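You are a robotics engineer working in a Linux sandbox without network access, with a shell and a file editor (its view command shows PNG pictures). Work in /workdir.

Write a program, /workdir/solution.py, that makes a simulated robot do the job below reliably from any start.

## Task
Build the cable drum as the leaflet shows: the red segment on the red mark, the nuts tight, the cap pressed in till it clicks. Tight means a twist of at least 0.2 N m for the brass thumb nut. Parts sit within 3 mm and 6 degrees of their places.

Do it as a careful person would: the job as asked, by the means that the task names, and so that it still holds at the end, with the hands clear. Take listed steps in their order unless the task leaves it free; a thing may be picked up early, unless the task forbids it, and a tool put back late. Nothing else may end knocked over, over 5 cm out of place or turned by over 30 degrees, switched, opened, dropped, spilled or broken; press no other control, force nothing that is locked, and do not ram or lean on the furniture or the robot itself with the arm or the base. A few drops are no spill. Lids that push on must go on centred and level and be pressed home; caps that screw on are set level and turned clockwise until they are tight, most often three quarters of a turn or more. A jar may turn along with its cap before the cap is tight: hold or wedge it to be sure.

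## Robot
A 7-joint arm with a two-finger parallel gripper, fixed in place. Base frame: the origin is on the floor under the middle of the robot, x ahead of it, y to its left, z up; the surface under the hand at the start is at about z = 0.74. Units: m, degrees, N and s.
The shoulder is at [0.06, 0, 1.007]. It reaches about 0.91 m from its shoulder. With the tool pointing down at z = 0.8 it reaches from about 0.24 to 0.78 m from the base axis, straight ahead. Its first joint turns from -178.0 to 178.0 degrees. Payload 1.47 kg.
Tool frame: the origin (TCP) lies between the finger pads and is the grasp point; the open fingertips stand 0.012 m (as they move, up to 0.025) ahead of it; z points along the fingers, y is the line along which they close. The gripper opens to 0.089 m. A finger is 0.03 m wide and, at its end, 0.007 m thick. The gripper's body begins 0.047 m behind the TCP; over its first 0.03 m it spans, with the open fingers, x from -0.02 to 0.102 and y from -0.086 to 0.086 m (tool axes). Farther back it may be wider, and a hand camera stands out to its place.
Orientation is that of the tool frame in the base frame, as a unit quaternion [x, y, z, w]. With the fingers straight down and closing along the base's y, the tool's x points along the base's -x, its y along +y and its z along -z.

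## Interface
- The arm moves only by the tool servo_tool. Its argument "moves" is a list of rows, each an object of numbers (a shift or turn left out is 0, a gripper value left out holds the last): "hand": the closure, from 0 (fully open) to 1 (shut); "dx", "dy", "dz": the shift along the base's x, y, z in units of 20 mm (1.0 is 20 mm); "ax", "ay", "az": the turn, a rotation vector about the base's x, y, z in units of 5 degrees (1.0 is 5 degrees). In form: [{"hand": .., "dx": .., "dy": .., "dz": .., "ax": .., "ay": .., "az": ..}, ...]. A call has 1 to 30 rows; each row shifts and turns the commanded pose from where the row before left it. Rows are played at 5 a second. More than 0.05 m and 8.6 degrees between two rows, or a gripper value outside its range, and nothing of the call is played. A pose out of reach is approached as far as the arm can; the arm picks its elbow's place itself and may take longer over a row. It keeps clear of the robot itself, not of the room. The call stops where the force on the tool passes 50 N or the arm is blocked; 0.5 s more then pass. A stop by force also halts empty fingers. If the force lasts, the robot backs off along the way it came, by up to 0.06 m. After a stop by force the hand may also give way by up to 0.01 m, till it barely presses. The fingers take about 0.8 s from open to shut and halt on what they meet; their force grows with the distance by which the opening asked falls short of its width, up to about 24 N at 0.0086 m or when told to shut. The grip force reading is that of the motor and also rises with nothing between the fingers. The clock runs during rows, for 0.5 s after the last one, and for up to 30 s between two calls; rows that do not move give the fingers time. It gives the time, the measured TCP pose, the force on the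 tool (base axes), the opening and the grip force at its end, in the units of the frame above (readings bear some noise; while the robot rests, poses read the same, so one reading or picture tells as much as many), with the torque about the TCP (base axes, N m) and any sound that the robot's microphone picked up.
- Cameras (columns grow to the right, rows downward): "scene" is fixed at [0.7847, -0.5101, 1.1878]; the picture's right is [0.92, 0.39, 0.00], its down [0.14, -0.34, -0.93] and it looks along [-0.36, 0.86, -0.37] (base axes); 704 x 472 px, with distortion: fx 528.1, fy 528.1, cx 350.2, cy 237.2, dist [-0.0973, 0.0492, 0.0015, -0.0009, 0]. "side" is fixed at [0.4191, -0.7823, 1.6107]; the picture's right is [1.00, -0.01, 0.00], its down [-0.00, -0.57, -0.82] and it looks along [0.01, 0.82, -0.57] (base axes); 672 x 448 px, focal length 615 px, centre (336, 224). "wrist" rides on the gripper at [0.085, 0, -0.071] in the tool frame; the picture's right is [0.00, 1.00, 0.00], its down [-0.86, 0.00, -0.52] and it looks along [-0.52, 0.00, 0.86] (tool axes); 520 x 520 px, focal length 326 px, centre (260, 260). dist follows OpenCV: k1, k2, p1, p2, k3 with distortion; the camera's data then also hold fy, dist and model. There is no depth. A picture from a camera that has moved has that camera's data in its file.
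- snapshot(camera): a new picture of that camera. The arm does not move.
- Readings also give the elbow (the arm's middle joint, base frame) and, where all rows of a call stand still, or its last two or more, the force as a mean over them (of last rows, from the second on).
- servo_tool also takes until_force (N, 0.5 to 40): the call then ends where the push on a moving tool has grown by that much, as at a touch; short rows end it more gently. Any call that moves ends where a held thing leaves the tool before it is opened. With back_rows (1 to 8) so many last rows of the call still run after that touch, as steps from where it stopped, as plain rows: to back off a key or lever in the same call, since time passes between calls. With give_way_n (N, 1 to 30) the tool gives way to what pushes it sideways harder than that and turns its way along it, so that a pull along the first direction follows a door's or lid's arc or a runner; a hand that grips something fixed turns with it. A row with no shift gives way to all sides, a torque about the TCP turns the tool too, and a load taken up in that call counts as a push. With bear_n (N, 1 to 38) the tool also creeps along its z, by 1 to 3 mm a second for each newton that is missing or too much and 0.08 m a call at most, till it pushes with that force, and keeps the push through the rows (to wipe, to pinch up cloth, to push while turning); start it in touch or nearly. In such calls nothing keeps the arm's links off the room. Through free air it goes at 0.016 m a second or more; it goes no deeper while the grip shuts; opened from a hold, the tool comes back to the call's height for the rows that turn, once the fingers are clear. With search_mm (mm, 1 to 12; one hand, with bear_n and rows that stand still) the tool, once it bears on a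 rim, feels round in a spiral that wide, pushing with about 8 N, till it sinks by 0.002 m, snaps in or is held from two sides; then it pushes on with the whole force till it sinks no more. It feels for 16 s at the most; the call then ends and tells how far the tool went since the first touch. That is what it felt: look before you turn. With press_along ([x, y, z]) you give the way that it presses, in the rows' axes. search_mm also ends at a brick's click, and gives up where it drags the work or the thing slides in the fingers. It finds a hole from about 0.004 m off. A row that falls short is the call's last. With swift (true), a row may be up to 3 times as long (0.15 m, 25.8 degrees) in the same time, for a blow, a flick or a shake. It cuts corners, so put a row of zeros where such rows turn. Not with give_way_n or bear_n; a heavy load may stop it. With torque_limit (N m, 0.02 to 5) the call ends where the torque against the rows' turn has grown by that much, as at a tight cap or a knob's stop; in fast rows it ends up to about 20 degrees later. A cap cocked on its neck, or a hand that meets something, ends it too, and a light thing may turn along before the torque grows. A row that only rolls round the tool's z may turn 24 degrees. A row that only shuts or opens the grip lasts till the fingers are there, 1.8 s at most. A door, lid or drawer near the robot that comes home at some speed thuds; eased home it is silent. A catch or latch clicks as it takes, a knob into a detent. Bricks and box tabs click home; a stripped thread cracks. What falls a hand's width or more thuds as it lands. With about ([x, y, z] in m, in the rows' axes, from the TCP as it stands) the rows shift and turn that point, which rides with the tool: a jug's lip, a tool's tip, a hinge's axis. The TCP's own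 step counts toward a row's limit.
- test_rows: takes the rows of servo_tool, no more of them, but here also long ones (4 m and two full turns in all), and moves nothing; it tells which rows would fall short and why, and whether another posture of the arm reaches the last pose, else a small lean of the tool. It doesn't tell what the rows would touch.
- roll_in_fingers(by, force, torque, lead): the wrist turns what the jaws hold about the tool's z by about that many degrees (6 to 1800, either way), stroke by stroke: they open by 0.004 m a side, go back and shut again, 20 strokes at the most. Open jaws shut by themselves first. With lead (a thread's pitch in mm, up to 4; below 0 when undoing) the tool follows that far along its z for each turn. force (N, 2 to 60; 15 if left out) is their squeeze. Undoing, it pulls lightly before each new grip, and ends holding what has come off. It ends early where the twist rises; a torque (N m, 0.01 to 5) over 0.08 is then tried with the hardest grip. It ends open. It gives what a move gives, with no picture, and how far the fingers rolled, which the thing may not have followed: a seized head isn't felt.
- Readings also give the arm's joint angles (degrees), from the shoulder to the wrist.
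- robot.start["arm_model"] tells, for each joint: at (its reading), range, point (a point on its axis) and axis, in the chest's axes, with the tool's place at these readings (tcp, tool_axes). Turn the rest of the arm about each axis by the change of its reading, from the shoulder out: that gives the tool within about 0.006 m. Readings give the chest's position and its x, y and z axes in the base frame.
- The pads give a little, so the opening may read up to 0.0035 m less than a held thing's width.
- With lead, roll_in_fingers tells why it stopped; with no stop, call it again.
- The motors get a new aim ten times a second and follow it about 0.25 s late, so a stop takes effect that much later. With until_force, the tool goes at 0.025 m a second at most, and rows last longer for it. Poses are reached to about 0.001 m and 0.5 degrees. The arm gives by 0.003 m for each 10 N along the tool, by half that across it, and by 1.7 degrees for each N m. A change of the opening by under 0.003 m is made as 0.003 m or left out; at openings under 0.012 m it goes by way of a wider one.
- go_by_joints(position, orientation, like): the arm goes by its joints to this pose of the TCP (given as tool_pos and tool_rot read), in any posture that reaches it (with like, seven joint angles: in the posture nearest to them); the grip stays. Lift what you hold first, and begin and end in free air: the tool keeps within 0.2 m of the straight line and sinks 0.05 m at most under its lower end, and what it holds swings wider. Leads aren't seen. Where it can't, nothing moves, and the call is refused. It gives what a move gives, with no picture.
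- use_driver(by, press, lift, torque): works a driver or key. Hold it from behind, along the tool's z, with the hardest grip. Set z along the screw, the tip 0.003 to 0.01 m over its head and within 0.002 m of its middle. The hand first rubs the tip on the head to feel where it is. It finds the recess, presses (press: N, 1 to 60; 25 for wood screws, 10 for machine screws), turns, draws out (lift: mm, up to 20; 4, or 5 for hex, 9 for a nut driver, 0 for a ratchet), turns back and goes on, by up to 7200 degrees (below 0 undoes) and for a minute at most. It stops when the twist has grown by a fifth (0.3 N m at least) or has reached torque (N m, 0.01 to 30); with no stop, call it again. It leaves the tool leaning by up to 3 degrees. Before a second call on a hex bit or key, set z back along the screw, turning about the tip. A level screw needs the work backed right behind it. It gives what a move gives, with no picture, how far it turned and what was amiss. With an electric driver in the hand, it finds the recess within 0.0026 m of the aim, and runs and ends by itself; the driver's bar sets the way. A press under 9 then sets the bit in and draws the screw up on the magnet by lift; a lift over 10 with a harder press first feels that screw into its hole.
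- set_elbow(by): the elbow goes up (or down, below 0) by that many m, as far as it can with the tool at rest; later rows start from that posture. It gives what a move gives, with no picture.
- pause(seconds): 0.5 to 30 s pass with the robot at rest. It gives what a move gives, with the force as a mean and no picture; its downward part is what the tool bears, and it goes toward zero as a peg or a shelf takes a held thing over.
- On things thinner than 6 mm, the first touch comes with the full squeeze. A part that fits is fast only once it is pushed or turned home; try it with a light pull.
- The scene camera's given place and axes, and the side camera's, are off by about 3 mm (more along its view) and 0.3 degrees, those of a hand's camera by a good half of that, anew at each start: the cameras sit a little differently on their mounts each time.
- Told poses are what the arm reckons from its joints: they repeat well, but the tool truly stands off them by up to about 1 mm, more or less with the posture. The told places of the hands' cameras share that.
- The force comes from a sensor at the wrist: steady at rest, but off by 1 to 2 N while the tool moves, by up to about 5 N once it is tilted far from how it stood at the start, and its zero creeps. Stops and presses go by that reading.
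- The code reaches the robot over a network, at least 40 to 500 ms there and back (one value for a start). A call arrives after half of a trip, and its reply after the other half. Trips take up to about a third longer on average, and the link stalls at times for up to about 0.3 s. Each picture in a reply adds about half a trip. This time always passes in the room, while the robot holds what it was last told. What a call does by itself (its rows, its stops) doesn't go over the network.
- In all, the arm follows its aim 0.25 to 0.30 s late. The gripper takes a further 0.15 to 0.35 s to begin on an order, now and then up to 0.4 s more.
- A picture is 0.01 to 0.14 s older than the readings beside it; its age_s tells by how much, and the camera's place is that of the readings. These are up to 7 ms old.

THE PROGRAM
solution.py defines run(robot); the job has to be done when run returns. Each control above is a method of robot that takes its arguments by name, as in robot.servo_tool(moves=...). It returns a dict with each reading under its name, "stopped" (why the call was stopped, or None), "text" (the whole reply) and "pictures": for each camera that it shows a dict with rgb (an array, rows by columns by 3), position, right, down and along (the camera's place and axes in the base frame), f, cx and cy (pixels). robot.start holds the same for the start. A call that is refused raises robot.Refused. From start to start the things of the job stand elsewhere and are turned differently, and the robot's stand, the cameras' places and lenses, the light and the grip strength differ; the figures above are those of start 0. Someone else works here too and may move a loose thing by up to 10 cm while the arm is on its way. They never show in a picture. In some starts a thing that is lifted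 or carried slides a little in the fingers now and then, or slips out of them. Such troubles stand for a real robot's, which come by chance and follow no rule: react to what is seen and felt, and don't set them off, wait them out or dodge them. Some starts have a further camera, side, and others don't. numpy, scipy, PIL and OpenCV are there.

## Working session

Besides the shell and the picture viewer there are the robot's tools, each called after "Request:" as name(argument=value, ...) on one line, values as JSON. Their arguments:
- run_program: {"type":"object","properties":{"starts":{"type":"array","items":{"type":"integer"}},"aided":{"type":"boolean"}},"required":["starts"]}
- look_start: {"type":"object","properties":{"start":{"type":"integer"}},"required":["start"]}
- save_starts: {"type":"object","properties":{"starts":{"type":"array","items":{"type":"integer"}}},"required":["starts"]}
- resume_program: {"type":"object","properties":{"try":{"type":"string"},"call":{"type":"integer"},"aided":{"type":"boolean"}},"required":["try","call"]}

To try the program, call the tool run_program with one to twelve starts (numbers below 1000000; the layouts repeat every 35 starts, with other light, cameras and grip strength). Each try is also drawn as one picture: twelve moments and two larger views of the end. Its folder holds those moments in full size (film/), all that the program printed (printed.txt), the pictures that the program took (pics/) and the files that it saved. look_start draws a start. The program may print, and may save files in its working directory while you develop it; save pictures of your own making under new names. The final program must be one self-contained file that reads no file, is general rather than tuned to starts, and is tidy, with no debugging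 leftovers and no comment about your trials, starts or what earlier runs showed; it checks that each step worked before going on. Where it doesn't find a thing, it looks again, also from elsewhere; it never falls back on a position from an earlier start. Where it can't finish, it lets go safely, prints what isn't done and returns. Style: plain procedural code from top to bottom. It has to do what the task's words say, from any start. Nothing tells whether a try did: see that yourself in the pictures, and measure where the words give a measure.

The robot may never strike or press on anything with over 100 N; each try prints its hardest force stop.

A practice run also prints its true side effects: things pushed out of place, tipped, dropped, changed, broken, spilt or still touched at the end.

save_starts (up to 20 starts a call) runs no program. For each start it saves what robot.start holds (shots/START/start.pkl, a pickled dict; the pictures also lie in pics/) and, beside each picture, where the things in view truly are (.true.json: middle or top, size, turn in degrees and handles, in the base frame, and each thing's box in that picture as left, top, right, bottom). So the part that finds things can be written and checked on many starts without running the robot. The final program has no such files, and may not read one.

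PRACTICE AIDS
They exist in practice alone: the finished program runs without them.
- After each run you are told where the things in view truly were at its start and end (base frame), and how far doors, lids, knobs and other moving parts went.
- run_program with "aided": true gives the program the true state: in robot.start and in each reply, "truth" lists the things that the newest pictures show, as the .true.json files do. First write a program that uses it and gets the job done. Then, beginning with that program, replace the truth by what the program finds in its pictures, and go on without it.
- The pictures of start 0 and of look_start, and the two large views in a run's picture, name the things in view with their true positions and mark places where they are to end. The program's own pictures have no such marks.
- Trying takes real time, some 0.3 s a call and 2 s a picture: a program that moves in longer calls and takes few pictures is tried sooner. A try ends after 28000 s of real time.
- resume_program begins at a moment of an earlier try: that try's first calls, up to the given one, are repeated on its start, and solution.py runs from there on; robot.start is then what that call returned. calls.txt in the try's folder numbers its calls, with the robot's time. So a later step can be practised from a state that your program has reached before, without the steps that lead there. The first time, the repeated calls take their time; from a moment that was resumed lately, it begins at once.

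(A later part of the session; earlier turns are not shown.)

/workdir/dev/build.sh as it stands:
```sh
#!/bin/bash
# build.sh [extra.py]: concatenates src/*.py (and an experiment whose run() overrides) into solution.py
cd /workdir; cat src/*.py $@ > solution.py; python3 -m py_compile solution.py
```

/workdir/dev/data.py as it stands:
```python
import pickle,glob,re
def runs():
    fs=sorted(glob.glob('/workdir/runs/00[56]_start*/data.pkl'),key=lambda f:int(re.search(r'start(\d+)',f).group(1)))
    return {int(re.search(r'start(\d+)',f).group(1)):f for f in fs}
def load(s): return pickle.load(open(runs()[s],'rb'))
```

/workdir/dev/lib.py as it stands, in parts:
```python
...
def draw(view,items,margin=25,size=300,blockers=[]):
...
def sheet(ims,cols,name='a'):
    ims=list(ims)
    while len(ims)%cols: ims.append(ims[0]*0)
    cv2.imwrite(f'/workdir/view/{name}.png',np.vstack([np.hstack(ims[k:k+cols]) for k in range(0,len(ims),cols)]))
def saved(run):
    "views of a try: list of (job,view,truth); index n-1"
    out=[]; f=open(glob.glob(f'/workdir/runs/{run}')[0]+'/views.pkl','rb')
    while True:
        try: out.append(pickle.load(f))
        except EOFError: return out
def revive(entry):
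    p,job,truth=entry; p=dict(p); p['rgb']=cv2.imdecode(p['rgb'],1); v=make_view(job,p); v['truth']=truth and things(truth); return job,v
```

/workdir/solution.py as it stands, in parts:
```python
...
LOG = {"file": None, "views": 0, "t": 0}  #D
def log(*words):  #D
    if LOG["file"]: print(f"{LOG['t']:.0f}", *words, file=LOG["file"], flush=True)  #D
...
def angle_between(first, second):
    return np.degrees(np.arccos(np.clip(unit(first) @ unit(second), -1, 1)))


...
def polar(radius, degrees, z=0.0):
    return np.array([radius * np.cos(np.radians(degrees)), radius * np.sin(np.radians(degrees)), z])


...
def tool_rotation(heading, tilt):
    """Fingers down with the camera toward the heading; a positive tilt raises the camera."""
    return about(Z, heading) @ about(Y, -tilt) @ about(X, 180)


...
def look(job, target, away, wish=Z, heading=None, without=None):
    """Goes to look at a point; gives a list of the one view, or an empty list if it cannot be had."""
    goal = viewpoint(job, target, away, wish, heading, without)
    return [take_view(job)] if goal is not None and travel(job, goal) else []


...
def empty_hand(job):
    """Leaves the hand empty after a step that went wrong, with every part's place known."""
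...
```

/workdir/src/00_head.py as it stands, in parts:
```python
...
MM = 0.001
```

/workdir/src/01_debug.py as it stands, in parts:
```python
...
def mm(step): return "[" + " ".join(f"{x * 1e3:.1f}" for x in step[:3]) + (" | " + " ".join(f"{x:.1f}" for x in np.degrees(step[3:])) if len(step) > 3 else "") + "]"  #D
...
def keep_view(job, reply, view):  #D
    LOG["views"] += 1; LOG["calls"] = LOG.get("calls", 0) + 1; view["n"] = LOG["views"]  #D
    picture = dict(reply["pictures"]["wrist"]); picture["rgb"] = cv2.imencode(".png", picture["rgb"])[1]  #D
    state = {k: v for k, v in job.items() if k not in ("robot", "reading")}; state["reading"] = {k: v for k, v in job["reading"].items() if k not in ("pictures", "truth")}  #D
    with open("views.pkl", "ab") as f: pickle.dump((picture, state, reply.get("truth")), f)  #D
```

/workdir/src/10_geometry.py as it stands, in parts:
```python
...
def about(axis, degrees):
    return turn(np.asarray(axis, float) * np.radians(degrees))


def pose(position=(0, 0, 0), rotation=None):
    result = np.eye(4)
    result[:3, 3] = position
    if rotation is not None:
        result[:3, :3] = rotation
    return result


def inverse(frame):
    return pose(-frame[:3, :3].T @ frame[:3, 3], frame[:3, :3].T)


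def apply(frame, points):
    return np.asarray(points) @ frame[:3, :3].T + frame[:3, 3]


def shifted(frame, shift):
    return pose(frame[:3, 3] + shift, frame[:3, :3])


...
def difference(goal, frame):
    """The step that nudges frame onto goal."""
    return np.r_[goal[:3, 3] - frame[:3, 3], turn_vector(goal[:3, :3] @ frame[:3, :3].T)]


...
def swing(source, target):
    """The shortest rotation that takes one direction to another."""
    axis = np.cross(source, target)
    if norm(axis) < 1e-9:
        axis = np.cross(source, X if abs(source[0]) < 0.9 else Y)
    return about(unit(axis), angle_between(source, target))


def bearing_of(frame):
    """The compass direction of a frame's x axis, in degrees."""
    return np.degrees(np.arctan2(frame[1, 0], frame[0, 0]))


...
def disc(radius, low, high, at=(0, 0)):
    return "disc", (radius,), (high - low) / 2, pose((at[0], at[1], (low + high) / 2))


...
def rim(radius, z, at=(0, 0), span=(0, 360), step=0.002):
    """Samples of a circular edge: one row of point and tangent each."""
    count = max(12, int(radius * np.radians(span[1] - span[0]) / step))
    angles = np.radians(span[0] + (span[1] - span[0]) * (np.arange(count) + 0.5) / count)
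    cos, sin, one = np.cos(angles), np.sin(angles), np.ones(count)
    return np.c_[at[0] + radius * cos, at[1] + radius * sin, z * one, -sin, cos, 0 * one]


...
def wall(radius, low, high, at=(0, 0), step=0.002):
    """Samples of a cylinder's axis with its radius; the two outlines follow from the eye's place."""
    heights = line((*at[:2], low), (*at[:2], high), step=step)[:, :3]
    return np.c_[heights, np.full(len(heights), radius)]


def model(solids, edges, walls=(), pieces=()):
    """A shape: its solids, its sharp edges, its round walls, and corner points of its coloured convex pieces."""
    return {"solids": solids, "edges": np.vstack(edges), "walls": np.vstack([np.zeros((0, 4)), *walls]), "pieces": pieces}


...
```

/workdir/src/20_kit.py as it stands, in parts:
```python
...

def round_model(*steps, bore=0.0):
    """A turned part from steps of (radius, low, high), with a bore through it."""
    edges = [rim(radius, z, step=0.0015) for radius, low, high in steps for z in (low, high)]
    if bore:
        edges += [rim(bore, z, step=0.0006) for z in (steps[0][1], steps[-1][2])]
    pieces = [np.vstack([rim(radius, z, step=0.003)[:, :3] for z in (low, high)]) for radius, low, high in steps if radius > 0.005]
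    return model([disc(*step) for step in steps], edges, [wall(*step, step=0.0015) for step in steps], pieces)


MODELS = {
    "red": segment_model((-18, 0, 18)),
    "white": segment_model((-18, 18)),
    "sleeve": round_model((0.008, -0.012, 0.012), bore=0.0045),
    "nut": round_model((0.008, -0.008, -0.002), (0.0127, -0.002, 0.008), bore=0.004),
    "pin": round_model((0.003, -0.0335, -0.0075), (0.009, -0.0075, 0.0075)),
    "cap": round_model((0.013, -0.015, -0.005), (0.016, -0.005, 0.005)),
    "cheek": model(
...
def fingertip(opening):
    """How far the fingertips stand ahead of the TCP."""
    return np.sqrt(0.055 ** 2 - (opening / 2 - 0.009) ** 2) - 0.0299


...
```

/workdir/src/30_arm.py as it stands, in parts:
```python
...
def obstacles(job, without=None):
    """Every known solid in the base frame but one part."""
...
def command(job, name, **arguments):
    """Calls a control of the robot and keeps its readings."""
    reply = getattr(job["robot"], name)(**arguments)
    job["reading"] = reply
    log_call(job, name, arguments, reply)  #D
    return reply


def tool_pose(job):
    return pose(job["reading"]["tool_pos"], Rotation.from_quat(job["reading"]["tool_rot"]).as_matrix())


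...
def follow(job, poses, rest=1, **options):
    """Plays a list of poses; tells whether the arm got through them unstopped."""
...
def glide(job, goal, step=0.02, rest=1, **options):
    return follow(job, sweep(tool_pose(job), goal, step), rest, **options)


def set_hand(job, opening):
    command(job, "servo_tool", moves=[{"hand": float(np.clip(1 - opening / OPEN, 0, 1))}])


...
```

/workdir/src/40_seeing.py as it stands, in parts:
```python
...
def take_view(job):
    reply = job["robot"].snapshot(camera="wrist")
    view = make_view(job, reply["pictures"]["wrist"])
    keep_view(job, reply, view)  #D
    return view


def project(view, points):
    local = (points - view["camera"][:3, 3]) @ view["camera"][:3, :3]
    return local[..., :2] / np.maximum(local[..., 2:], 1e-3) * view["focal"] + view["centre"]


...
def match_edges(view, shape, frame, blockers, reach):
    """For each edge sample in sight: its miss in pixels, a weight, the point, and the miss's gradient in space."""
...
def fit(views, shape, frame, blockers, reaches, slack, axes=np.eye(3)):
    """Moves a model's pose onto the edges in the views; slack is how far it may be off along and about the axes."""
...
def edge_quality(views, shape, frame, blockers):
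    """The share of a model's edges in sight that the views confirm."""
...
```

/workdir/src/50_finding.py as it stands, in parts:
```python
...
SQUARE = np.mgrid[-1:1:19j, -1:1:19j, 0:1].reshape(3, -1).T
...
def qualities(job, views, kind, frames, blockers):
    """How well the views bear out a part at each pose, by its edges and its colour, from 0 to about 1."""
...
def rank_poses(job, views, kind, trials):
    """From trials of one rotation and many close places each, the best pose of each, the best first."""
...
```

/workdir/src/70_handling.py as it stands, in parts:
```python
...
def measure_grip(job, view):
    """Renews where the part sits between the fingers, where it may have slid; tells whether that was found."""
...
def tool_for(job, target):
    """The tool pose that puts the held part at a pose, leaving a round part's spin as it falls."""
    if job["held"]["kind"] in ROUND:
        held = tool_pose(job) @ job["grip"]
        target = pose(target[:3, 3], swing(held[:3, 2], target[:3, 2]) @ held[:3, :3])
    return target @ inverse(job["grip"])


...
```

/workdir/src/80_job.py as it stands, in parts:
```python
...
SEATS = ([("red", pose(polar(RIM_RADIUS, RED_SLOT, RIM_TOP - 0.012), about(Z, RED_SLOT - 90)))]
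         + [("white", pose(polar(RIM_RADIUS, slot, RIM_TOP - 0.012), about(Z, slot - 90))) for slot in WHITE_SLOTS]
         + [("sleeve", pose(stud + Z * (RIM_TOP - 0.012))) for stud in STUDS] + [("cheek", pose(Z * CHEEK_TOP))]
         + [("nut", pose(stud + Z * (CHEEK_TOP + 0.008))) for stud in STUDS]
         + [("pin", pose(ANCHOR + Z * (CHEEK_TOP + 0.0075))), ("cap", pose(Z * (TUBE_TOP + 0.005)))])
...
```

View /workdir/view/a.png

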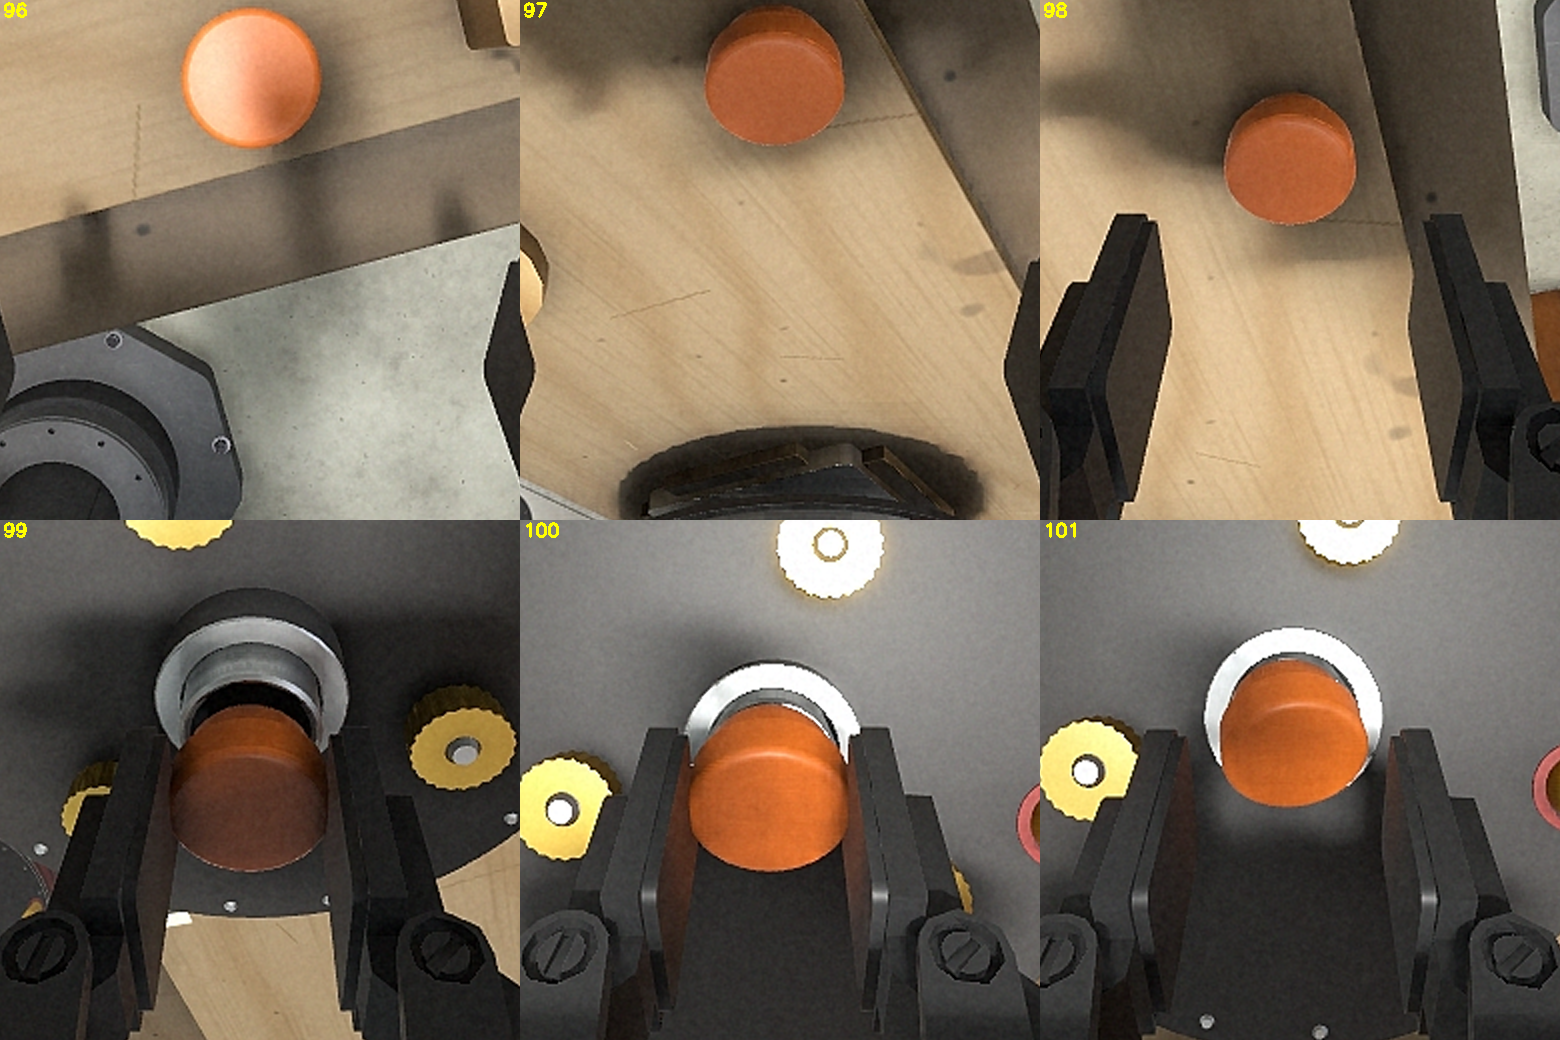

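```bash
cd /workdir && python3 - <<'E'
exec(open('dev/lib.py').read())
S=saved('009_start6'); ims=[]
for n in (97,98,99,100):
    job,v=revive(S[n-1])
    p=[p for p in job['parts'] if p['kind']=='cap'][0]
    fr=v['tool']@job['grip'] if n>=99 else p['pose']
    c=project(v,fr[:3,3]); k=5.0 if n<99 else 4.2; size=420
    M=np.array([[k,0,size/2-k*c[0]],[0,k,size/2-k*c[1]]]); im=cv2.warpAffine(v['image'][...,::-1],M,(size,size),flags=cv2.INTER_CUBIC)
    g=im[...,2]; lo,hi=np.percentile(g[140:280,140:280],1)-50,np.percentile(g[100:320,100:320],99)
    ims.append(np.clip((im-lo*0.5)/(hi-lo*.5)*255,0,255).astype(np.uint8))
sheet(ims,4)
E
cat runs/009_start6/calls.txt | tail -n 22 | cut -c1-120
```

```text
328 1314.1 s servo_tool
329 1314.6 s snapshot
330 1319.7 s servo_tool
331 1320.1 s snapshot
332 1323.8 s servo_tool
333 1326.0 s servo_tool
334 1326.5 s snapshot
335 1329.5 s servo_tool
336 1331.3 s servo_tool
337 1333.1 s servo_tool
338 1334.9 s servo_tool
339 1339.7 s servo_tool
340 1340.3 s snapshot
341 1343.6 s servo_tool
342 1344.0 s snapshot
343 1345.5 s servo_tool
344 1348.1 s servo_tool
345 1351.5 s servo_tool
346 1354.1 s servo_tool
347 1356.3 s servo_tool
348 1356.7 s snapshot
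349 1359.0 s servo_tool
```

View /workdir/view/a.png

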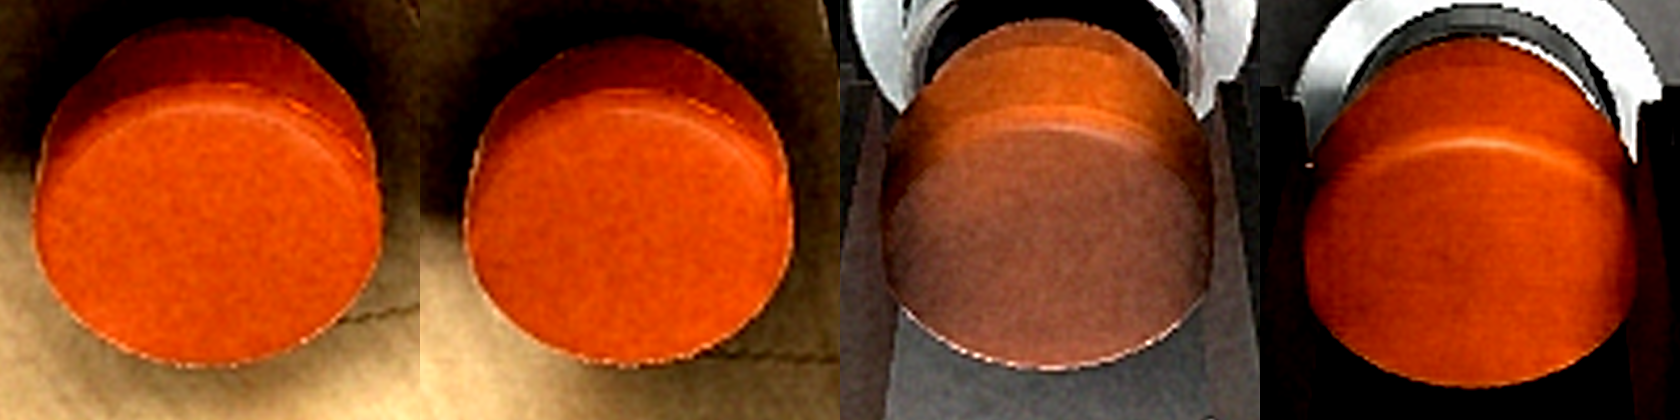

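```bash
cd /workdir && cat > dev/resume.py <<'E'
#!/usr/bin/env python3
# resume.py RUN n [body.py]: builds solution.py that goes on from saved view n of RUN (prints the call to resume from); body.py defines body(job)
exec(open('/workdir/dev/lib.py').read())
import base64,zlib
run,n=sys.argv[1],int(sys.argv[2]); state=saved(run)[n-1][1]
calls=[l.split()[0] for l in open(f'/workdir/runs/{run}/calls.txt') if 'snapshot' in l]
blob=base64.b64encode(zlib.compress(pickle.dumps(state))).decode()
body=open(sys.argv[3]).read() if len(sys.argv)>3 else 'def body(job):\n    empty_hand(job)\n    build(job)\n'
open('/workdir/dev/x_resume.py','w').write(f'''
{body}
def run(robot):
    import base64,zlib
    LOG["file"]=open("log.txt","w")
    job=pickle.loads(zlib.decompress(base64.b64decode("{blob}"))); job["robot"]=robot
    body(job)
''')
os.system('/workdir/dev/build.sh dev/x_resume.py'); print('resume',run,'call',calls[n-1])
E
cat > dev/b_cap.py <<'E'
def body(job):
    cap=[p for p in job['parts'] if p['kind']=='cap'][0]; c=cap['pose'][:3,3]
    global LOOKING
    LOOKING=[tool_rotation(h,t) for h in range(0,360,15) for t in (-45,-40,-30,-20,-10,0)]
    for bearing in (225,270,180,135,300):
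        for el in (0.25,):
            w=job['kit'][:3,:3]@polar(1,bearing)+Z*el
            v=look(job,c,0.13,w,None,cap); log(bearing,len(v), v and angle_between(v[0]['camera'][:3,3]-c,Z))
E
python3 dev/resume.py 009_start6 97 dev/b_cap.py
```

```text
resume 009_start6 call 331
```

Request:
resume_program(try="009_start6", call=331, aided=true)

```text
start 6: the program ran to its end; ended at 1377 s after 16 calls; force stops 0; side effects: none; picture: runs/010_start6/film.png
truly, at the start (base frame, m): red rim segment middle [0.39, 0.468, 0.765], turned -43.0 degrees; white rim segment middle [0.3, 0.558, 0.765], turned -48.0 degrees; white rim segment middle [0.447, 0.524, 0.765], turned -47.0 degrees; white rim segment middle [0.362, 0.66, 0.765], turned 47.0 degrees; white rim segment middle [0.334, 0.411, 0.765], turned -44.0 degrees; white rim segment middle [0.213, 0.532, 0.765], turned 109.0 degrees; top drum cheek middle [0.723, 0.171, 0.771], turned -45.0 degrees; spacer sleeve middle [0.254, 0.428, 0.766], turned -91.0 degrees; spacer sleeve middle [0.334, 0.312, 0.752], turned 14.0 degrees; spacer sleeve middle [0.296, 0.367, 0.766], turned -170.0 degrees; anchor pin middle [0.682, 0.017, 0.776], turned -45.0 degrees; brass thumb nut middle [0.485, 0.195, 0.761], turned -100.0 degrees; brass thumb nut middle [0.533, 0.165, 0.761], turned -45.0 degrees; brass thumb nut middle [0.409, 0.3, 0.761], turned 61.0 degrees; shaft cap middle [0.631, 0.061, 0.763], turned 131.0 degrees; drum hub middle [0.542, 0.351, 0.798], turned -45.0 degrees
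truly, at the end (base frame, m): red rim segment middle [0.487, 0.296, 0.799], turned -45.0 degrees; white rim segment middle [0.522, 0.427, 0.799], turned -165.0 degrees; white rim segment middle [0.598, 0.407, 0.799], turned 135.0 degrees; white rim segment middle [0.618, 0.331, 0.799], turned 75.0 degrees; white rim segment middle [0.467, 0.372, 0.799], turned -105.0 degrees; white rim segment middle [0.563, 0.276, 0.799], turned 15.0 degrees; top drum cheek middle [0.543, 0.351, 0.822], turned -45.0 degrees; spacer sleeve middle [0.556, 0.403, 0.8], turned -94.0 degrees; spacer sleeve middle [0.49, 0.338, 0.8], turned 164.0 degrees; spacer sleeve middle [0.581, 0.313, 0.8], turned 116.0 degrees; anchor pin middle [0.484, 0.293, 0.811], turned -44.0 degrees; brass thumb nut middle [0.49, 0.337, 0.824], turned -155.0 degrees; brass thumb nut middle [0.557, 0.404, 0.824], turned -133.0 degrees; brass thumb nut middle [0.581, 0.313, 0.824], turned -158.0 degrees; shaft cap middle [0.631, 0.061, 0.763], turned 131.0 degrees; drum parts board middle [0.521, 0.33, 0.76], turned -45.0 degrees
```

```bash
cd /workdir && cut -c1-150 runs/010_start6/log.txt; python3 - <<'E'
exec(open('dev/lib.py').read())
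S=saved('010_start6'); ims=[]
for e in S:
    job,v=revive(e)
    p=[p for p in job['parts'] if p['kind']=='cap'][0]
    ims.append(draw(v,[(MODELS['cap'],p['pose'])],8,320))
sheet(ims,5)
E
```

```text
1330 225 1 56.30875287311071
1343 270 1 71.42598332080047
1355 180 1 71.09997119858706
1362       call 11 go_by_joints  F [-0.8, 0.5, -0.5] {}
1366 135 1 71.37202975219692
1376 300 1 71.3355621994302
```

View /workdir/view/a.png

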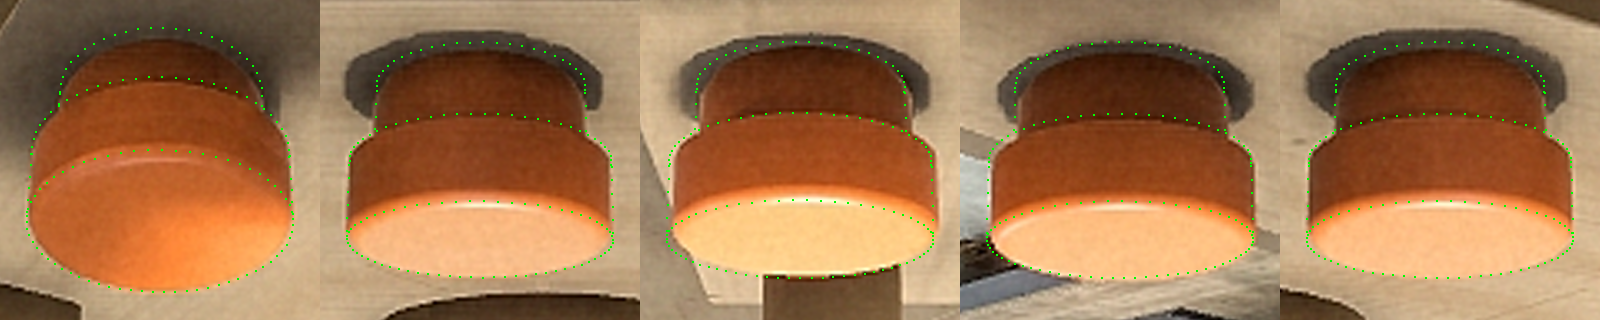

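```bash
cd /workdir && python3 - <<'E'
import re
s=open('src/20_kit.py').read()
a=s.index('def round_model'); b=s.index('MODELS = {')
s=s[:a]+'''def round_model(*profile, bore=0.0):
    """A turned part from its profile of (radius, height) in mm, bottom first, with a bore through it."""
    profile = np.array(profile) * MM
    edges = [rim(*point, step=0.0015) for point in profile] + [rim(bore * MM, z, step=0.0006) for z in profile[[0, -1], 1] if bore]
    steps = [(lower[0], upper[0], lower[1], upper[1]) for lower, upper in zip(profile, profile[1:]) if upper[1] > lower[1]]
    walls = [wall(radius, low, high, step=0.0015) for radius, other, low, high in steps if radius == other]
    pieces = [np.vstack([rim(0.003 + 0 * radius + (radius - 0.003), low, step=0.003), rim(other, high, step=0.003)])[:, :3] for radius, other, low, high in steps if radius > 0.005]
    return model([disc(min(radius, other), low, high) for radius, other, low, high in steps], edges, walls, pieces)


'''.replace("0.003 + 0 * radius + (radius - 0.003)","radius")+s[b:]
s=s.replace('round_model((0.008, -0.012, 0.012), bore=0.0045)','round_model((8, -12), (8, 12), bore=4.5)')
s=s.replace('round_model((0.008, -0.008, -0.002), (0.0127, -0.002, 0.008), bore=0.004)','round_model((8, -8), (8, -2), (12.7, -2), (12.7, 8), bore=4)')
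s=s.replace('round_model((0.003, -0.0335, -0.0075), (0.009, -0.0075, 0.0075))','round_model((3, -33.5), (3, -7.5), (9, -7.5), (9, 7.5))')
s=s.replace('round_model((0.013, -0.015, -0.005), (0.016, -0.005, 0.005))','round_model((11.7, -15), (13.2, -13), (13.2, -5), (16, -5), (16, 3.5), (14.5, 5))')
open('src/20_kit.py','w').write(s)
E
cat > /tmp/t.py <<'E'
exec(open('/workdir/dev/lib.py').read())
from scipy.optimize import minimize
S=saved('010_start6')+saved('009_start6')[95:98]; V=[revive(e) for e in S]
p=[p for p in V[0][0]['parts'] if p['kind']=='cap'][0]
def mk(x): return round_model((x[0],-15),(x[1],x[2]),(x[1],x[3]),(x[4],x[3]),(x[4],x[5]),(x[6],5))
def q(x):
    sh=mk(x); t=0
    for j,v in V:
        fr=fit([v],sh,p['pose'],[],(3,2,2),(0.002,0.002,0.001,0.003,0.003,0.003))
        m,w,_,_=match_edges(v,sh,fr,[],2); t+=(w*np.exp(-(m/0.8)**2)).mean()
    return t/len(V)
x=np.array([11.7,13.2,-13,-5,16,3.5,14.5]); best=q(x); print(best)
for it in range(2):
  for i in range(7):
    for d in (-.6,-.3,.3,.6):
        y=x.copy(); y[i]+=d; s=q(y)
        if s>best+.001: best,x=s,y
  print(best,x)
sheet([draw(v,[(mk(x),fit([v],mk(x),p['pose'],[],(3,2,2),(0.002,0.002,0.001,0.003,0.003,0.003)))],8,320) for j,v in V[:5]],5)
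E
python3 /tmp/t.py
```

```text
0.6691400113238678
0.6740573320413572 [ 11.7  12.6 -12.7  -5.   16.    3.5  14.5]
0.6740573320413572 [ 11.7  12.6 -12.7  -5.   16.    3.5  14.5]
```

View /workdir/view/a.png

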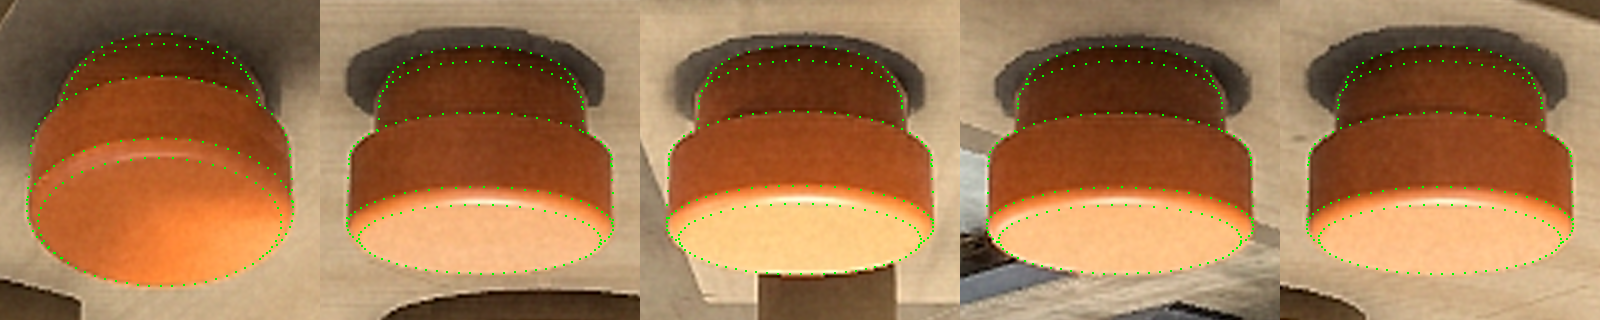

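```bash
cd /workdir && cat > dev/t_grip.py <<'E'
exec(open('/workdir/dev/lib.py').read())
for run in sys.argv[1:]:
  for n,e in enumerate(saved(run),1):
    if not e[1]['held'] or e[1]['reading']['opening']>.047: continue
    job,view=revive(e); kind=job['held']['kind']
    if abs(job['reading']['opening']-.038)<.001: continue
    blockers=obstacles(job); shape,expected,axes=MODELS[kind],view['tool']@job['grip'],view['tool'][:3,:3]
    frame=fit([view],shape,expected,blockers,(5,3,2,2),(0.001,0.001,0.0002,0.005,0.01,0.005),axes)
    sc=lambda f:(edge_quality([view],shape,f,blockers), qualities(job,[view],kind,[f],blockers)[0] if kind!='cheek' else 0)
    places=expected[:3,3]+SQUARE[:,[0,2,1]]@axes.T*0.01; out=[]
    for other in rank_poses(job,[view],kind,[(about(axes[:,1],a)@expected[:3,:3],places) for a in range(-32,33,4)]):
        o=fit([view],shape,other,blockers,(9,6,4,3,2,2),(0.004,0.001,0.004,0.02,0.1,0.02),axes); d=difference(inverse(view['tool'])@o,job['grip'])
        if norm(d[3:])>.1 or norm(d[:3])>.003: out.append((sc(o),d))
    out.sort(key=lambda x:-x[0][0])
    print(n,kind,np.round(sc(frame),2),mm(difference(inverse(view['tool'])@frame,job['grip'])),'| alt',out and np.round(out[0][0],2),out and mm(out[0][1]))
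E
python3 dev/t_grip.py 009_start6
```

```text
19 red [0.79 0.68] [-0.9 -0.1 -0.1 | 0.0 -0.3 -0.2] | alt [0.36 0.45] [-1.2 -0.1 1.7 | 0.3 -7.1 -0.1]
24 white [0.73 0.61] [0.0 -0.2 -0.1 | 0.0 -0.2 -0.1] | alt [0.35 0.32] [5.7 0.2 0.1 | -0.0 9.9 -0.6]
29 white [0.55 0.42] [0.1 0.3 -0.0 | 0.1 0.2 -0.1] | alt [0.38 0.26] [-2.1 0.2 4.7 | 0.4 3.7 0.2]
34 white [0.71 0.55] [-0.0 -0.4 -0.1 | 0.0 -0.2 0.1] | alt [0.36 0.25] [4.1 0.2 1.5 | -0.6 9.2 -0.6]
39 white [0.72 0.48] [-0.1 0.3 -0.1 | 0.0 -0.2 -0.2] | alt [0.48 0.37] [0.9 0.6 -3.1 | 0.1 -2.3 -0.5]
44 white [0.71 0.41] [-0.2 -0.4 -0.1 | 0.0 -0.2 -0.0] | alt [0.47 0.29] [1.5 -0.3 -4.1 | -0.4 -2.3 -0.6]
49 sleeve [0.59 0.3 ] [-0.1 -0.0 0.0 | 0.0 0.0 0.0] | alt [0.55 0.28] [-3.7 -0.1 3.9 | 0.0 2.4 -0.0]
54 sleeve [0.71 0.41] [-0.3 -0.1 -0.0 | 0.0 0.1 0.0] | alt [0.63 0.34] [5.9 0.1 -5.0 | 0.0 5.8 -0.0]
55 sleeve [0.7 0.4] [0.5 -0.1 0.0 | 0.0 0.0 0.0] | alt [0.66 0.37] [2.8 0.1 -2.2 | -0.1 0.4 -0.0]
60 sleeve [0.59 0.35] [-0.6 0.1 0.0 | -0.0 0.1 0.0] | alt [0.48 0.31] [2.5 0.2 -3.1 | 0.1 14.6 -0.1]
65 cheek [0.84 0.  ] [-0.4 -0.2 -0.0 | -0.1 0.1 -0.0] | alt [0.51 0.  ] [3.1 0.5 -3.7 | -1.0 1.3 -0.4]
70 nut [0.74 0.81] [-0.0 -0.0 -0.0 | -0.0 -0.1 -0.0] | alt [0.7  0.82] [2.2 -0.0 -2.5 | 0.1 0.2 -0.0]
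78 nut [0.74 0.84] [0.1 0.2 -0.0 | 0.0 -0.2 -0.0] | alt [0.72 0.79] [-2.5 0.1 2.2 | 0.1 -3.1 0.0]
86 nut [0.73 0.75] [-0.3 0.2 -0.0 | 0.0 -0.1 -0.0] | alt [0.73 0.7 ] [-2.7 0.2 2.2 | -0.1 -2.3 -0.0]
94 pin [0.36 0.45] [-0.8 0.1 -0.0 | -0.0 -0.1 0.0] | alt [0.52 0.63] [12.1 0.4 -13.0 | 0.2 -35.2 0.1]
99 cap [0.62 0.64] [-0.6 -0.2 -0.1 | 0.0 -0.1 0.0] | alt [0.59 0.63] [2.3 0.0 -0.1 | 0.1 -32.7 0.0]
100 cap [0.61 0.59] [-0.4 0.2 -0.0 | -0.0 -0.0 -0.0] | alt [0.69 0.66] [-0.2 0.2 -3.5 | 0.2 26.0 0.0]
```

```bash
cd /workdir && python3 - <<'E'
s=open('src/01_debug.py').read()
s=s.replace('''    LOG["views"] += 1; LOG["calls"]''','''    LOG["truth"] = reply.get("truth")  #D
    LOG["views"] += 1; LOG["calls"]''')
s+='''NAMES = {"red": "red rim segment", "white": "white rim segment", "sleeve": "spacer sleeve", "nut": "brass thumb nut", "pin": "anchor pin", "cap": "shaft cap", "cheek": "top drum cheek"}  #D
def true_thing(kind, frame):  #D
    things = LOG.get("truth"); things = things["things"] if isinstance(things, dict) else things  #D
    points = MODELS[kind]["edges"][:, :3]; middle = apply(frame, (points.min(0) + points.max(0)) / 2)  #D
    return middle, min([t for t in things or [] if t["name"] == NAMES[kind]], key=lambda t: norm(middle - t["centre"]), default=None)  #D
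def off(kind, frame, axes=np.eye(3)):  #D
    middle, t = true_thing(kind, frame)  #D
    if t is None: return ""  #D
    miss, tilt = (t["centre"] - middle + Z * 0.0008) @ axes, angle_between(frame[:3, 2], Z)  #D
    fold = (lambda a: min(a, 180 - a)) if kind in ("red", "white", "sleeve") else (lambda a: a)  #D
    return f"TRUTH {mm(miss)} tilt {t['tilt']} vs {tilt:.0f}" if norm(miss) > 0.002 or abs(fold(tilt) - fold(t["tilt"])) > 3 else ""  #D
'''
open('src/01_debug.py','w').write(s)
E
cat > dev/b_nut.py <<'E'
def body(job):
    seat=job['kit']@SEATS[10][1]; view=take_view(job); measure_grip(job,view)
    goal=tool_for(job,seat); top=tool_pose(job)[2,3]-goal[2,3]
    def nut():
        take_view(job); t=true_thing('nut',seat)[1]; return t['centre'],t['yaw'],t['tilt']
    glide(job,shifted(goal,Z*top),0.004,0)
    follow(job,[shifted(goal,Z*h) for h in np.linspace(top,-.002,12)],1,until_force=5)
    log('lowered',mm(difference(tool_pose(job),goal)),job['reading']['wrist_force'],nut())
    for _ in range(5):
        r=command(job,'roll_in_fingers',by=1800,force=20,torque=0.25,lead=1.25)
        log(mm(difference(tool_pose(job),goal)),nut(),r['joint angles'])
        if r['stopped']: break
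    for limit in (.15,.2,.25,.3,.35,.45):
        set_hand(job,0); r0=command(job,'pause',seconds=.5)
        r=command(job,'servo_tool',moves=[{'az':-.2}]*20,torque_limit=limit)
        r2=command(job,'pause',seconds=.5)
        log(limit,r0['torque'],r['torque'],r2['torque'],r['grasp_force'],mm(difference(tool_pose(job),goal)),nut())
        set_hand(job,.034)
E
python3 dev/resume.py 009_start6 70 dev/b_nut.py
```

```text
resume 009_start6 call 246
```

Request:
resume_program(try="009_start6", call=246, aided=true)

```text
start 6: the program ran to its end; ended at 866 s after 46 calls; force stops 0; side effects: none; picture: runs/011_start6/film.png
truly, at the start (base frame, m): red rim segment middle [0.39, 0.468, 0.765], turned -43.0 degrees; white rim segment middle [0.3, 0.558, 0.765], turned -48.0 degrees; white rim segment middle [0.447, 0.524, 0.765], turned -47.0 degrees; white rim segment middle [0.362, 0.66, 0.765], turned 47.0 degrees; white rim segment middle [0.334, 0.411, 0.765], turned -44.0 degrees; white rim segment middle [0.213, 0.532, 0.765], turned 109.0 degrees; top drum cheek middle [0.723, 0.171, 0.771], turned -45.0 degrees; spacer sleeve middle [0.254, 0.428, 0.766], turned -91.0 degrees; spacer sleeve middle [0.334, 0.312, 0.752], turned 14.0 degrees; spacer sleeve middle [0.296, 0.367, 0.766], turned -170.0 degrees; anchor pin middle [0.682, 0.017, 0.776], turned -45.0 degrees; brass thumb nut middle [0.485, 0.195, 0.761], turned -100.0 degrees; brass thumb nut middle [0.533, 0.165, 0.761], turned -45.0 degrees; brass thumb nut middle [0.409, 0.3, 0.761], turned 61.0 degrees; shaft cap middle [0.631, 0.061, 0.763], turned 131.0 degrees; drum hub middle [0.542, 0.351, 0.798], turned -45.0 degrees
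truly, at the end (base frame, m): red rim segment middle [0.487, 0.295, 0.799], turned -45.0 degrees; white rim segment middle [0.522, 0.426, 0.799], turned -165.0 degrees; white rim segment middle [0.598, 0.406, 0.799], turned 135.0 degrees; white rim segment middle [0.618, 0.331, 0.799], turned 75.0 degrees; white rim segment middle [0.467, 0.371, 0.799], turned -105.0 degrees; white rim segment middle [0.563, 0.275, 0.799], turned 16.0 degrees; top drum cheek middle [0.543, 0.351, 0.822], turned -45.0 degrees; spacer sleeve middle [0.557, 0.403, 0.8], turned -93.0 degrees; spacer sleeve middle [0.49, 0.337, 0.8], turned 165.0 degrees; spacer sleeve middle [0.581, 0.313, 0.8], turned 115.0 degrees; anchor pin middle [0.682, 0.017, 0.776], turned -45.0 degrees; brass thumb nut middle [0.485, 0.195, 0.761], turned -100.0 degrees; brass thumb nut middle [0.556, 0.403, 0.824], turned -73.0 degrees; brass thumb nut middle [0.409, 0.3, 0.761], turned 61.0 degrees; shaft cap middle [0.631, 0.061, 0.763], turned 131.0 degrees; drum hub middle [0.542, 0.351, 0.798], turned -45.0 degrees
```

```bash
cd /workdir && cut -c1-210 runs/011_start6/log.txt | grep -v pause
```

```text
0   grip 1 0.74 [-0.1 -0.0 -0.0 | 0.0 -0.1 -0.0]
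615       call 3   F [-0.7, 0.3, 0.5] {'stopped': "row 10: touch; the commanded pose now lies on the row's line, as far along as the tool got", 'stopped in row 10': "the force on the tool changed by as much as 
615 lowered [-0.3 0.4 5.8 | -0.3 -0.1 -0.0] [-0.7, 0.3, 0.5] ([0.556, 0.403, 0.831], -60.0, 0)
678       call 5 roll_in_fingers {'by': 1800, 'force': 20, 'torque': 0.25, 'lead': 1.25} F [-0.5, 0.5, -0.1] {'fingers rolled': 970.0, 'strokes': 6}
678 [-0.4 0.7 1.5 | -0.0 0.4 -70.3] ([0.556, 0.404, 0.828], 49.0, 0) [52.0, 41.6, -18.5, 78.9, 14.4, 62.0, 161.3]
740       call 7 roll_in_fingers {'by': 1800, 'force': 20, 'torque': 0.25, 'lead': 1.25} F [-0.5, 0.6, -0.1] {'fingers rolled': 900.0, 'strokes': 6}
740 [-0.4 1.0 -0.3 | 0.3 0.2 -70.7] ([0.556, 0.404, 0.825], -130.0, 0) [52.1, 41.5, -18.4, 79.6, 14.2, 61.1, 161.7]
803       call 9 roll_in_fingers {'by': 1800, 'force': 20, 'torque': 0.25, 'lead': 1.25} F [-1.0, 0.0, 1.3] {'stopped': 'touch', 'fingers rolled': 310.0, 'strokes': 4}
803 [-0.5 -0.4 8.9 | -0.1 0.8 24.5] ([0.557, 0.403, 0.824], -73.0, 0) [39.5, 40.0, -0.8, 78.3, 0.8, 62.5, 73.9]
808       call 13  {'torque_limit': 0.15} F [-0.6, 1.0, -0.1] {'stopped': 'row 3: the torque grew by the amount asked', 'stopped in row 3': 'the torque grew by the amount asked; the commanded pose is now the me
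810 0.15 [-0.02, -0.09, 0.06] [-0.03, -0.04, -0.07] [-0.02, -0.1, -0.05] 28.4 [-1.5 1.1 6.3 | 0.3 0.9 24.5] ([0.556, 0.403, 0.824], -73.0, 0)
817       call 19  {'torque_limit': 0.2} F [-0.2, 0.9, -0.1] {'stopped': 'row 3: the torque grew by the amount asked', 'stopped in row 3': 'the torque grew by the amount asked; the commanded pose is now the mea
818 0.2 [-0.2, 0.06, 0.03] [-0.06, -0.08, -0.08] [-0.02, -0.11, -0.07] 27.4 [-1.5 1.2 6.3 | 0.3 0.9 24.3] ([0.556, 0.403, 0.824], -73.0, 0)
825       call 25  {'torque_limit': 0.25} F [-0.8, 0.4, 0.2] {'stopped': 'row 3: the torque grew by the amount asked', 'stopped in row 3': 'the torque grew by the amount asked; the commanded pose is now the mea
827 0.25 [0.0, -0.13, 0.01] [-0.02, -0.12, -0.08] [0.05, -0.17, -0.05] 27.9 [-1.6 1.2 6.3 | 0.4 0.8 23.8] ([0.556, 0.403, 0.824], -72.0, 0)
838       call 31  {'torque_limit': 0.3} F [-0.4, 0.6, -0.3] {}
840 0.3 [-0.18, 0.04, 0.03] [-0.05, -0.09, 0.14] [0.05, -0.16, 0.08] 27.6 [-1.3 1.5 6.4 | 0.4 0.6 4.0] ([0.556, 0.403, 0.824], -73.0, 0)
849       call 37  {'torque_limit': 0.35} F [-0.5, 1.0, -0.4] {'stopped': 'row 8: the torque grew by the amount asked', 'stopped in row 8': 'the torque grew by the amount asked; the commanded pose is now the me
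851 0.35 [-0.16, -0.02, -0.01] [0.0, -0.17, -0.03] [-0.01, -0.22, -0.02] 28.0 [-1.4 1.8 6.2 | 0.8 0.6 -1.9] ([0.556, 0.403, 0.824], -73.0, 0)
862       call 43  {'torque_limit': 0.45} F [2.6, 1.9, -0.1] {}
863 0.45 [-0.12, -0.05, 0.05] [-0.04, -0.14, 0.11] [-0.03, -0.14, 0.1] 27.8 [-1.0 1.9 6.3 | 1.0 0.3 -22.2] ([0.556, 0.403, 0.824], -73.0, 0)
```

```bash
cd /workdir && cat > dev/b_nut.py <<'E'
def body(job):
    seat=job['kit']@SEATS[10][1]
    def nut():
        take_view(job); t=true_thing('nut',seat)[1]; return t['centre'],t['yaw'],t['tilt']
    def centre(h):
        now=tool_pose(job); tip=seat[2,3]+.008-.006+h
        glide(job,pose(np.r_[seat[:2,3],tip+fingertip(.0254)],swing(now[:3,2],-Z)@now[:3,:3]),.004)
    for torque in (.3,.3,.35,.4,.5,.7):
        centre(0.0005)
        r=command(job,'roll_in_fingers',by=720,force=20,torque=torque,lead=1.25)
        log(mm(tool_pose(job)[:3,3]-seat[:3,3]-Z*fingertip(.0254)),nut(),r['joint angles'],r['text'].split('strokes')[-1].replace('\n',' '))
E
python3 dev/resume.py 011_start6 4 dev/b_nut.py; grep -n snapshot runs/011_start6/calls.txt | tail -n 12 | head -n 6
```

```text
resume 011_start6 call 8
246:246 610.1 s snapshot
247:247 610.8 s snapshot
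250:250 615.8 s snapshot
252:252 678.5 s snapshot
254:254 740.3 s snapshot
256:256 803.3 s snapshot
```

```bash
cd /workdir && sed -i "s|^blob=|calls=calls[-len(saved(run)):]\nblob=|" dev/resume.py && python3 dev/resume.py 011_start6 4 dev/b_nut.py
```

```text
resume 011_start6 call 254
```

Request:
resume_program(try="011_start6", call=254, aided=true)

```text
start 6: the program ran to its end; ended at 974 s after 18 calls; force stops 0; side effects: none; picture: runs/012_start6/film.png
truly, at the start (base frame, m): red rim segment middle [0.39, 0.468, 0.765], turned -43.0 degrees; white rim segment middle [0.3, 0.558, 0.765], turned -48.0 degrees; white rim segment middle [0.447, 0.524, 0.765], turned -47.0 degrees; white rim segment middle [0.362, 0.66, 0.765], turned 47.0 degrees; white rim segment middle [0.334, 0.411, 0.765], turned -44.0 degrees; white rim segment middle [0.213, 0.532, 0.765], turned 109.0 degrees; top drum cheek middle [0.723, 0.171, 0.771], turned -45.0 degrees; spacer sleeve middle [0.254, 0.428, 0.766], turned -91.0 degrees; spacer sleeve middle [0.334, 0.312, 0.752], turned 14.0 degrees; spacer sleeve middle [0.296, 0.367, 0.766], turned -170.0 degrees; anchor pin middle [0.682, 0.017, 0.776], turned -45.0 degrees; brass thumb nut middle [0.485, 0.195, 0.761], turned -100.0 degrees; brass thumb nut middle [0.533, 0.165, 0.761], turned -45.0 degrees; brass thumb nut middle [0.409, 0.3, 0.761], turned 61.0 degrees; shaft cap middle [0.631, 0.061, 0.763], turned 131.0 degrees; drum hub middle [0.542, 0.351, 0.798], turned -45.0 degrees
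truly, at the end (base frame, m): red rim segment middle [0.487, 0.296, 0.799], turned -45.0 degrees; white rim segment middle [0.618, 0.331, 0.799], turned 74.0 degrees; white rim segment middle [0.563, 0.276, 0.799], turned 15.0 degrees; top drum cheek middle [0.542, 0.351, 0.822], turned -46.0 degrees; spacer sleeve middle [0.581, 0.313, 0.8], turned 116.0 degrees; anchor pin middle [0.682, 0.017, 0.776], turned -45.0 degrees; brass thumb nut middle [0.485, 0.195, 0.761], turned -100.0 degrees; brass thumb nut middle [0.557, 0.403, 0.824], turned -72.0 degrees; brass thumb nut middle [0.409, 0.3, 0.761], turned 61.0 degrees; shaft cap middle [0.631, 0.061, 0.763], turned 131.0 degrees; drum hub middle [0.542, 0.351, 0.798], turned -45.0 degrees; drum parts board middle [0.521, 0.33, 0.76], turned -45.0 degrees; drum leaflet middle [0.69, 0.499, 0.873], turned -45.0 degrees
```

```bash
cd /workdir && cut -c1-260 runs/012_start6/log.txt | grep -v pause
```

```text
789       call 2 roll_in_fingers {'by': 720, 'force': 20, 'torque': 0.3, 'lead': 1.25} F [-0.4, 0.5, -0.3] {'stopped': 'the twist at the wrist rose to the torque asked for', 'fingers rolled': 338.0, 'strokes': 5}
789 [-0.3 0.2 1.6] ([0.556, 0.404, 0.824], -73.0, 0) [35.3, 40.3, 5.1, 78.6, -3.3, 61.9, 43.2] : 5 stopped: the twist at the wrist rose to the torque asked for
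805       call 5 roll_in_fingers {'by': 720, 'force': 20, 'torque': 0.3, 'lead': 1.25} F [-0.3, 0.5, -0.1] {'stopped': 'the twist at the wrist rose to the torque asked for', 'fingers rolled': 29.0, 'strokes': 2}
805 [-0.5 -0.0 2.6] ([0.556, 0.404, 0.824], -73.0, 0) [39.0, 39.5, -0.1, 79.7, 0.6, 60.8, 69.7] : 2 stopped: the twist at the wrist rose to the torque asked for
845       call 8 roll_in_fingers {'by': 720, 'force': 20, 'torque': 0.35, 'lead': 1.25} F [-0.5, 0.5, -0.3] {'stopped': 'the twist at the wrist rose to the torque asked for', 'fingers rolled': 165.0, 'strokes': 5}
845 [0.0 -0.0 2.5] ([0.556, 0.404, 0.824], -74.0, 0) [24.2, 41.4, 21.1, 79.4, -15.8, 61.9, -39.7] : 5 stopped: the twist at the wrist rose to the torque asked for
911       call 11 roll_in_fingers {'by': 720, 'force': 20, 'torque': 0.4, 'lead': 1.25} F [-0.7, 0.4, -0.4] {'fingers rolled': 509.0, 'strokes': 8}
911 [-0.2 -0.4 2.6] ([0.557, 0.403, 0.824], -75.0, 0) [35.5, 39.6, 4.9, 79.7, -3.3, 60.8, 43.2] : 8
943       call 14 roll_in_fingers {'by': 720, 'force': 20, 'torque': 0.5, 'lead': 1.25} F [-0.5, 0.6, -0.1] {'stopped': 'the twist at the wrist rose to the torque asked for', 'fingers rolled': 169.0, 'strokes': 4}
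943 [0.0 -0.2 2.3] ([0.557, 0.403, 0.824], -75.0, 0) [37.8, 39.6, 1.9, 79.7, -1.9, 60.7, 57.6] : 4 stopped: the twist at the wrist rose to the torque asked for
973       call 17 roll_in_fingers {'by': 720, 'force': 20, 'torque': 0.7, 'lead': 1.25} F [-0.7, 0.4, -0.2] {'stopped': 'it turns too hard, or the strokes slip, at about 0.40 N m', 'fingers rolled': 174.0, 'strokes': 4}
973 [0.4 -0.2 2.0] ([0.557, 0.403, 0.824], -72.0, 0) [39.7, 39.8, -1.2, 79.3, 1.3, 61.1, 74.9]  slip, at about 0.40 N m
```

```bash
cd /workdir && cat > dev/b_nut.py <<'E'
def body(job):
    seat=job['kit']@SEATS[10][1]
    def nut():
        take_view(job); t=true_thing('nut',seat)[1]; return t['yaw']
    now=tool_pose(job); glide(job,pose(np.r_[seat[:2,3],seat[2,3]+.001+fingertip(.0254)],swing(now[:3,2],-Z)@now[:3,:3]),.004)
    set_hand(job,0); log('start',nut(),job['reading']['torque'])
    for d in (.3,.3,.5,.5,.7,.7,1,1,1,1.5,1.5,2,2,3):
        a=bearing_of(tool_pose(job)); r=command(job,'servo_tool',moves=[{'az':d/5/3}]*3+[{}]*3)
        log(d,round(bearing_of(tool_pose(job))-a,2),r['torque'],nut())
    set_hand(job,.036); log('open',nut())
    r=command(job,'roll_in_fingers',by=720,force=20,torque=.3,lead=1.25); log(nut())
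    set_hand(job,0)
    for d in (.3,.3,.5,.5,.7,.7,1,1,1,1.5,1.5,2):
        a=bearing_of(tool_pose(job)); r=command(job,'servo_tool',moves=[{'az':-d/5/3}]*3+[{}]*3)
        log(-d,round(bearing_of(tool_pose(job))-a,2),r['torque'],nut())
    set_hand(job,.036); log('open',nut())
E
python3 dev/resume.py 012_start6 1 dev/b_nut.py
```

```text
resume 012_start6 call 257
```

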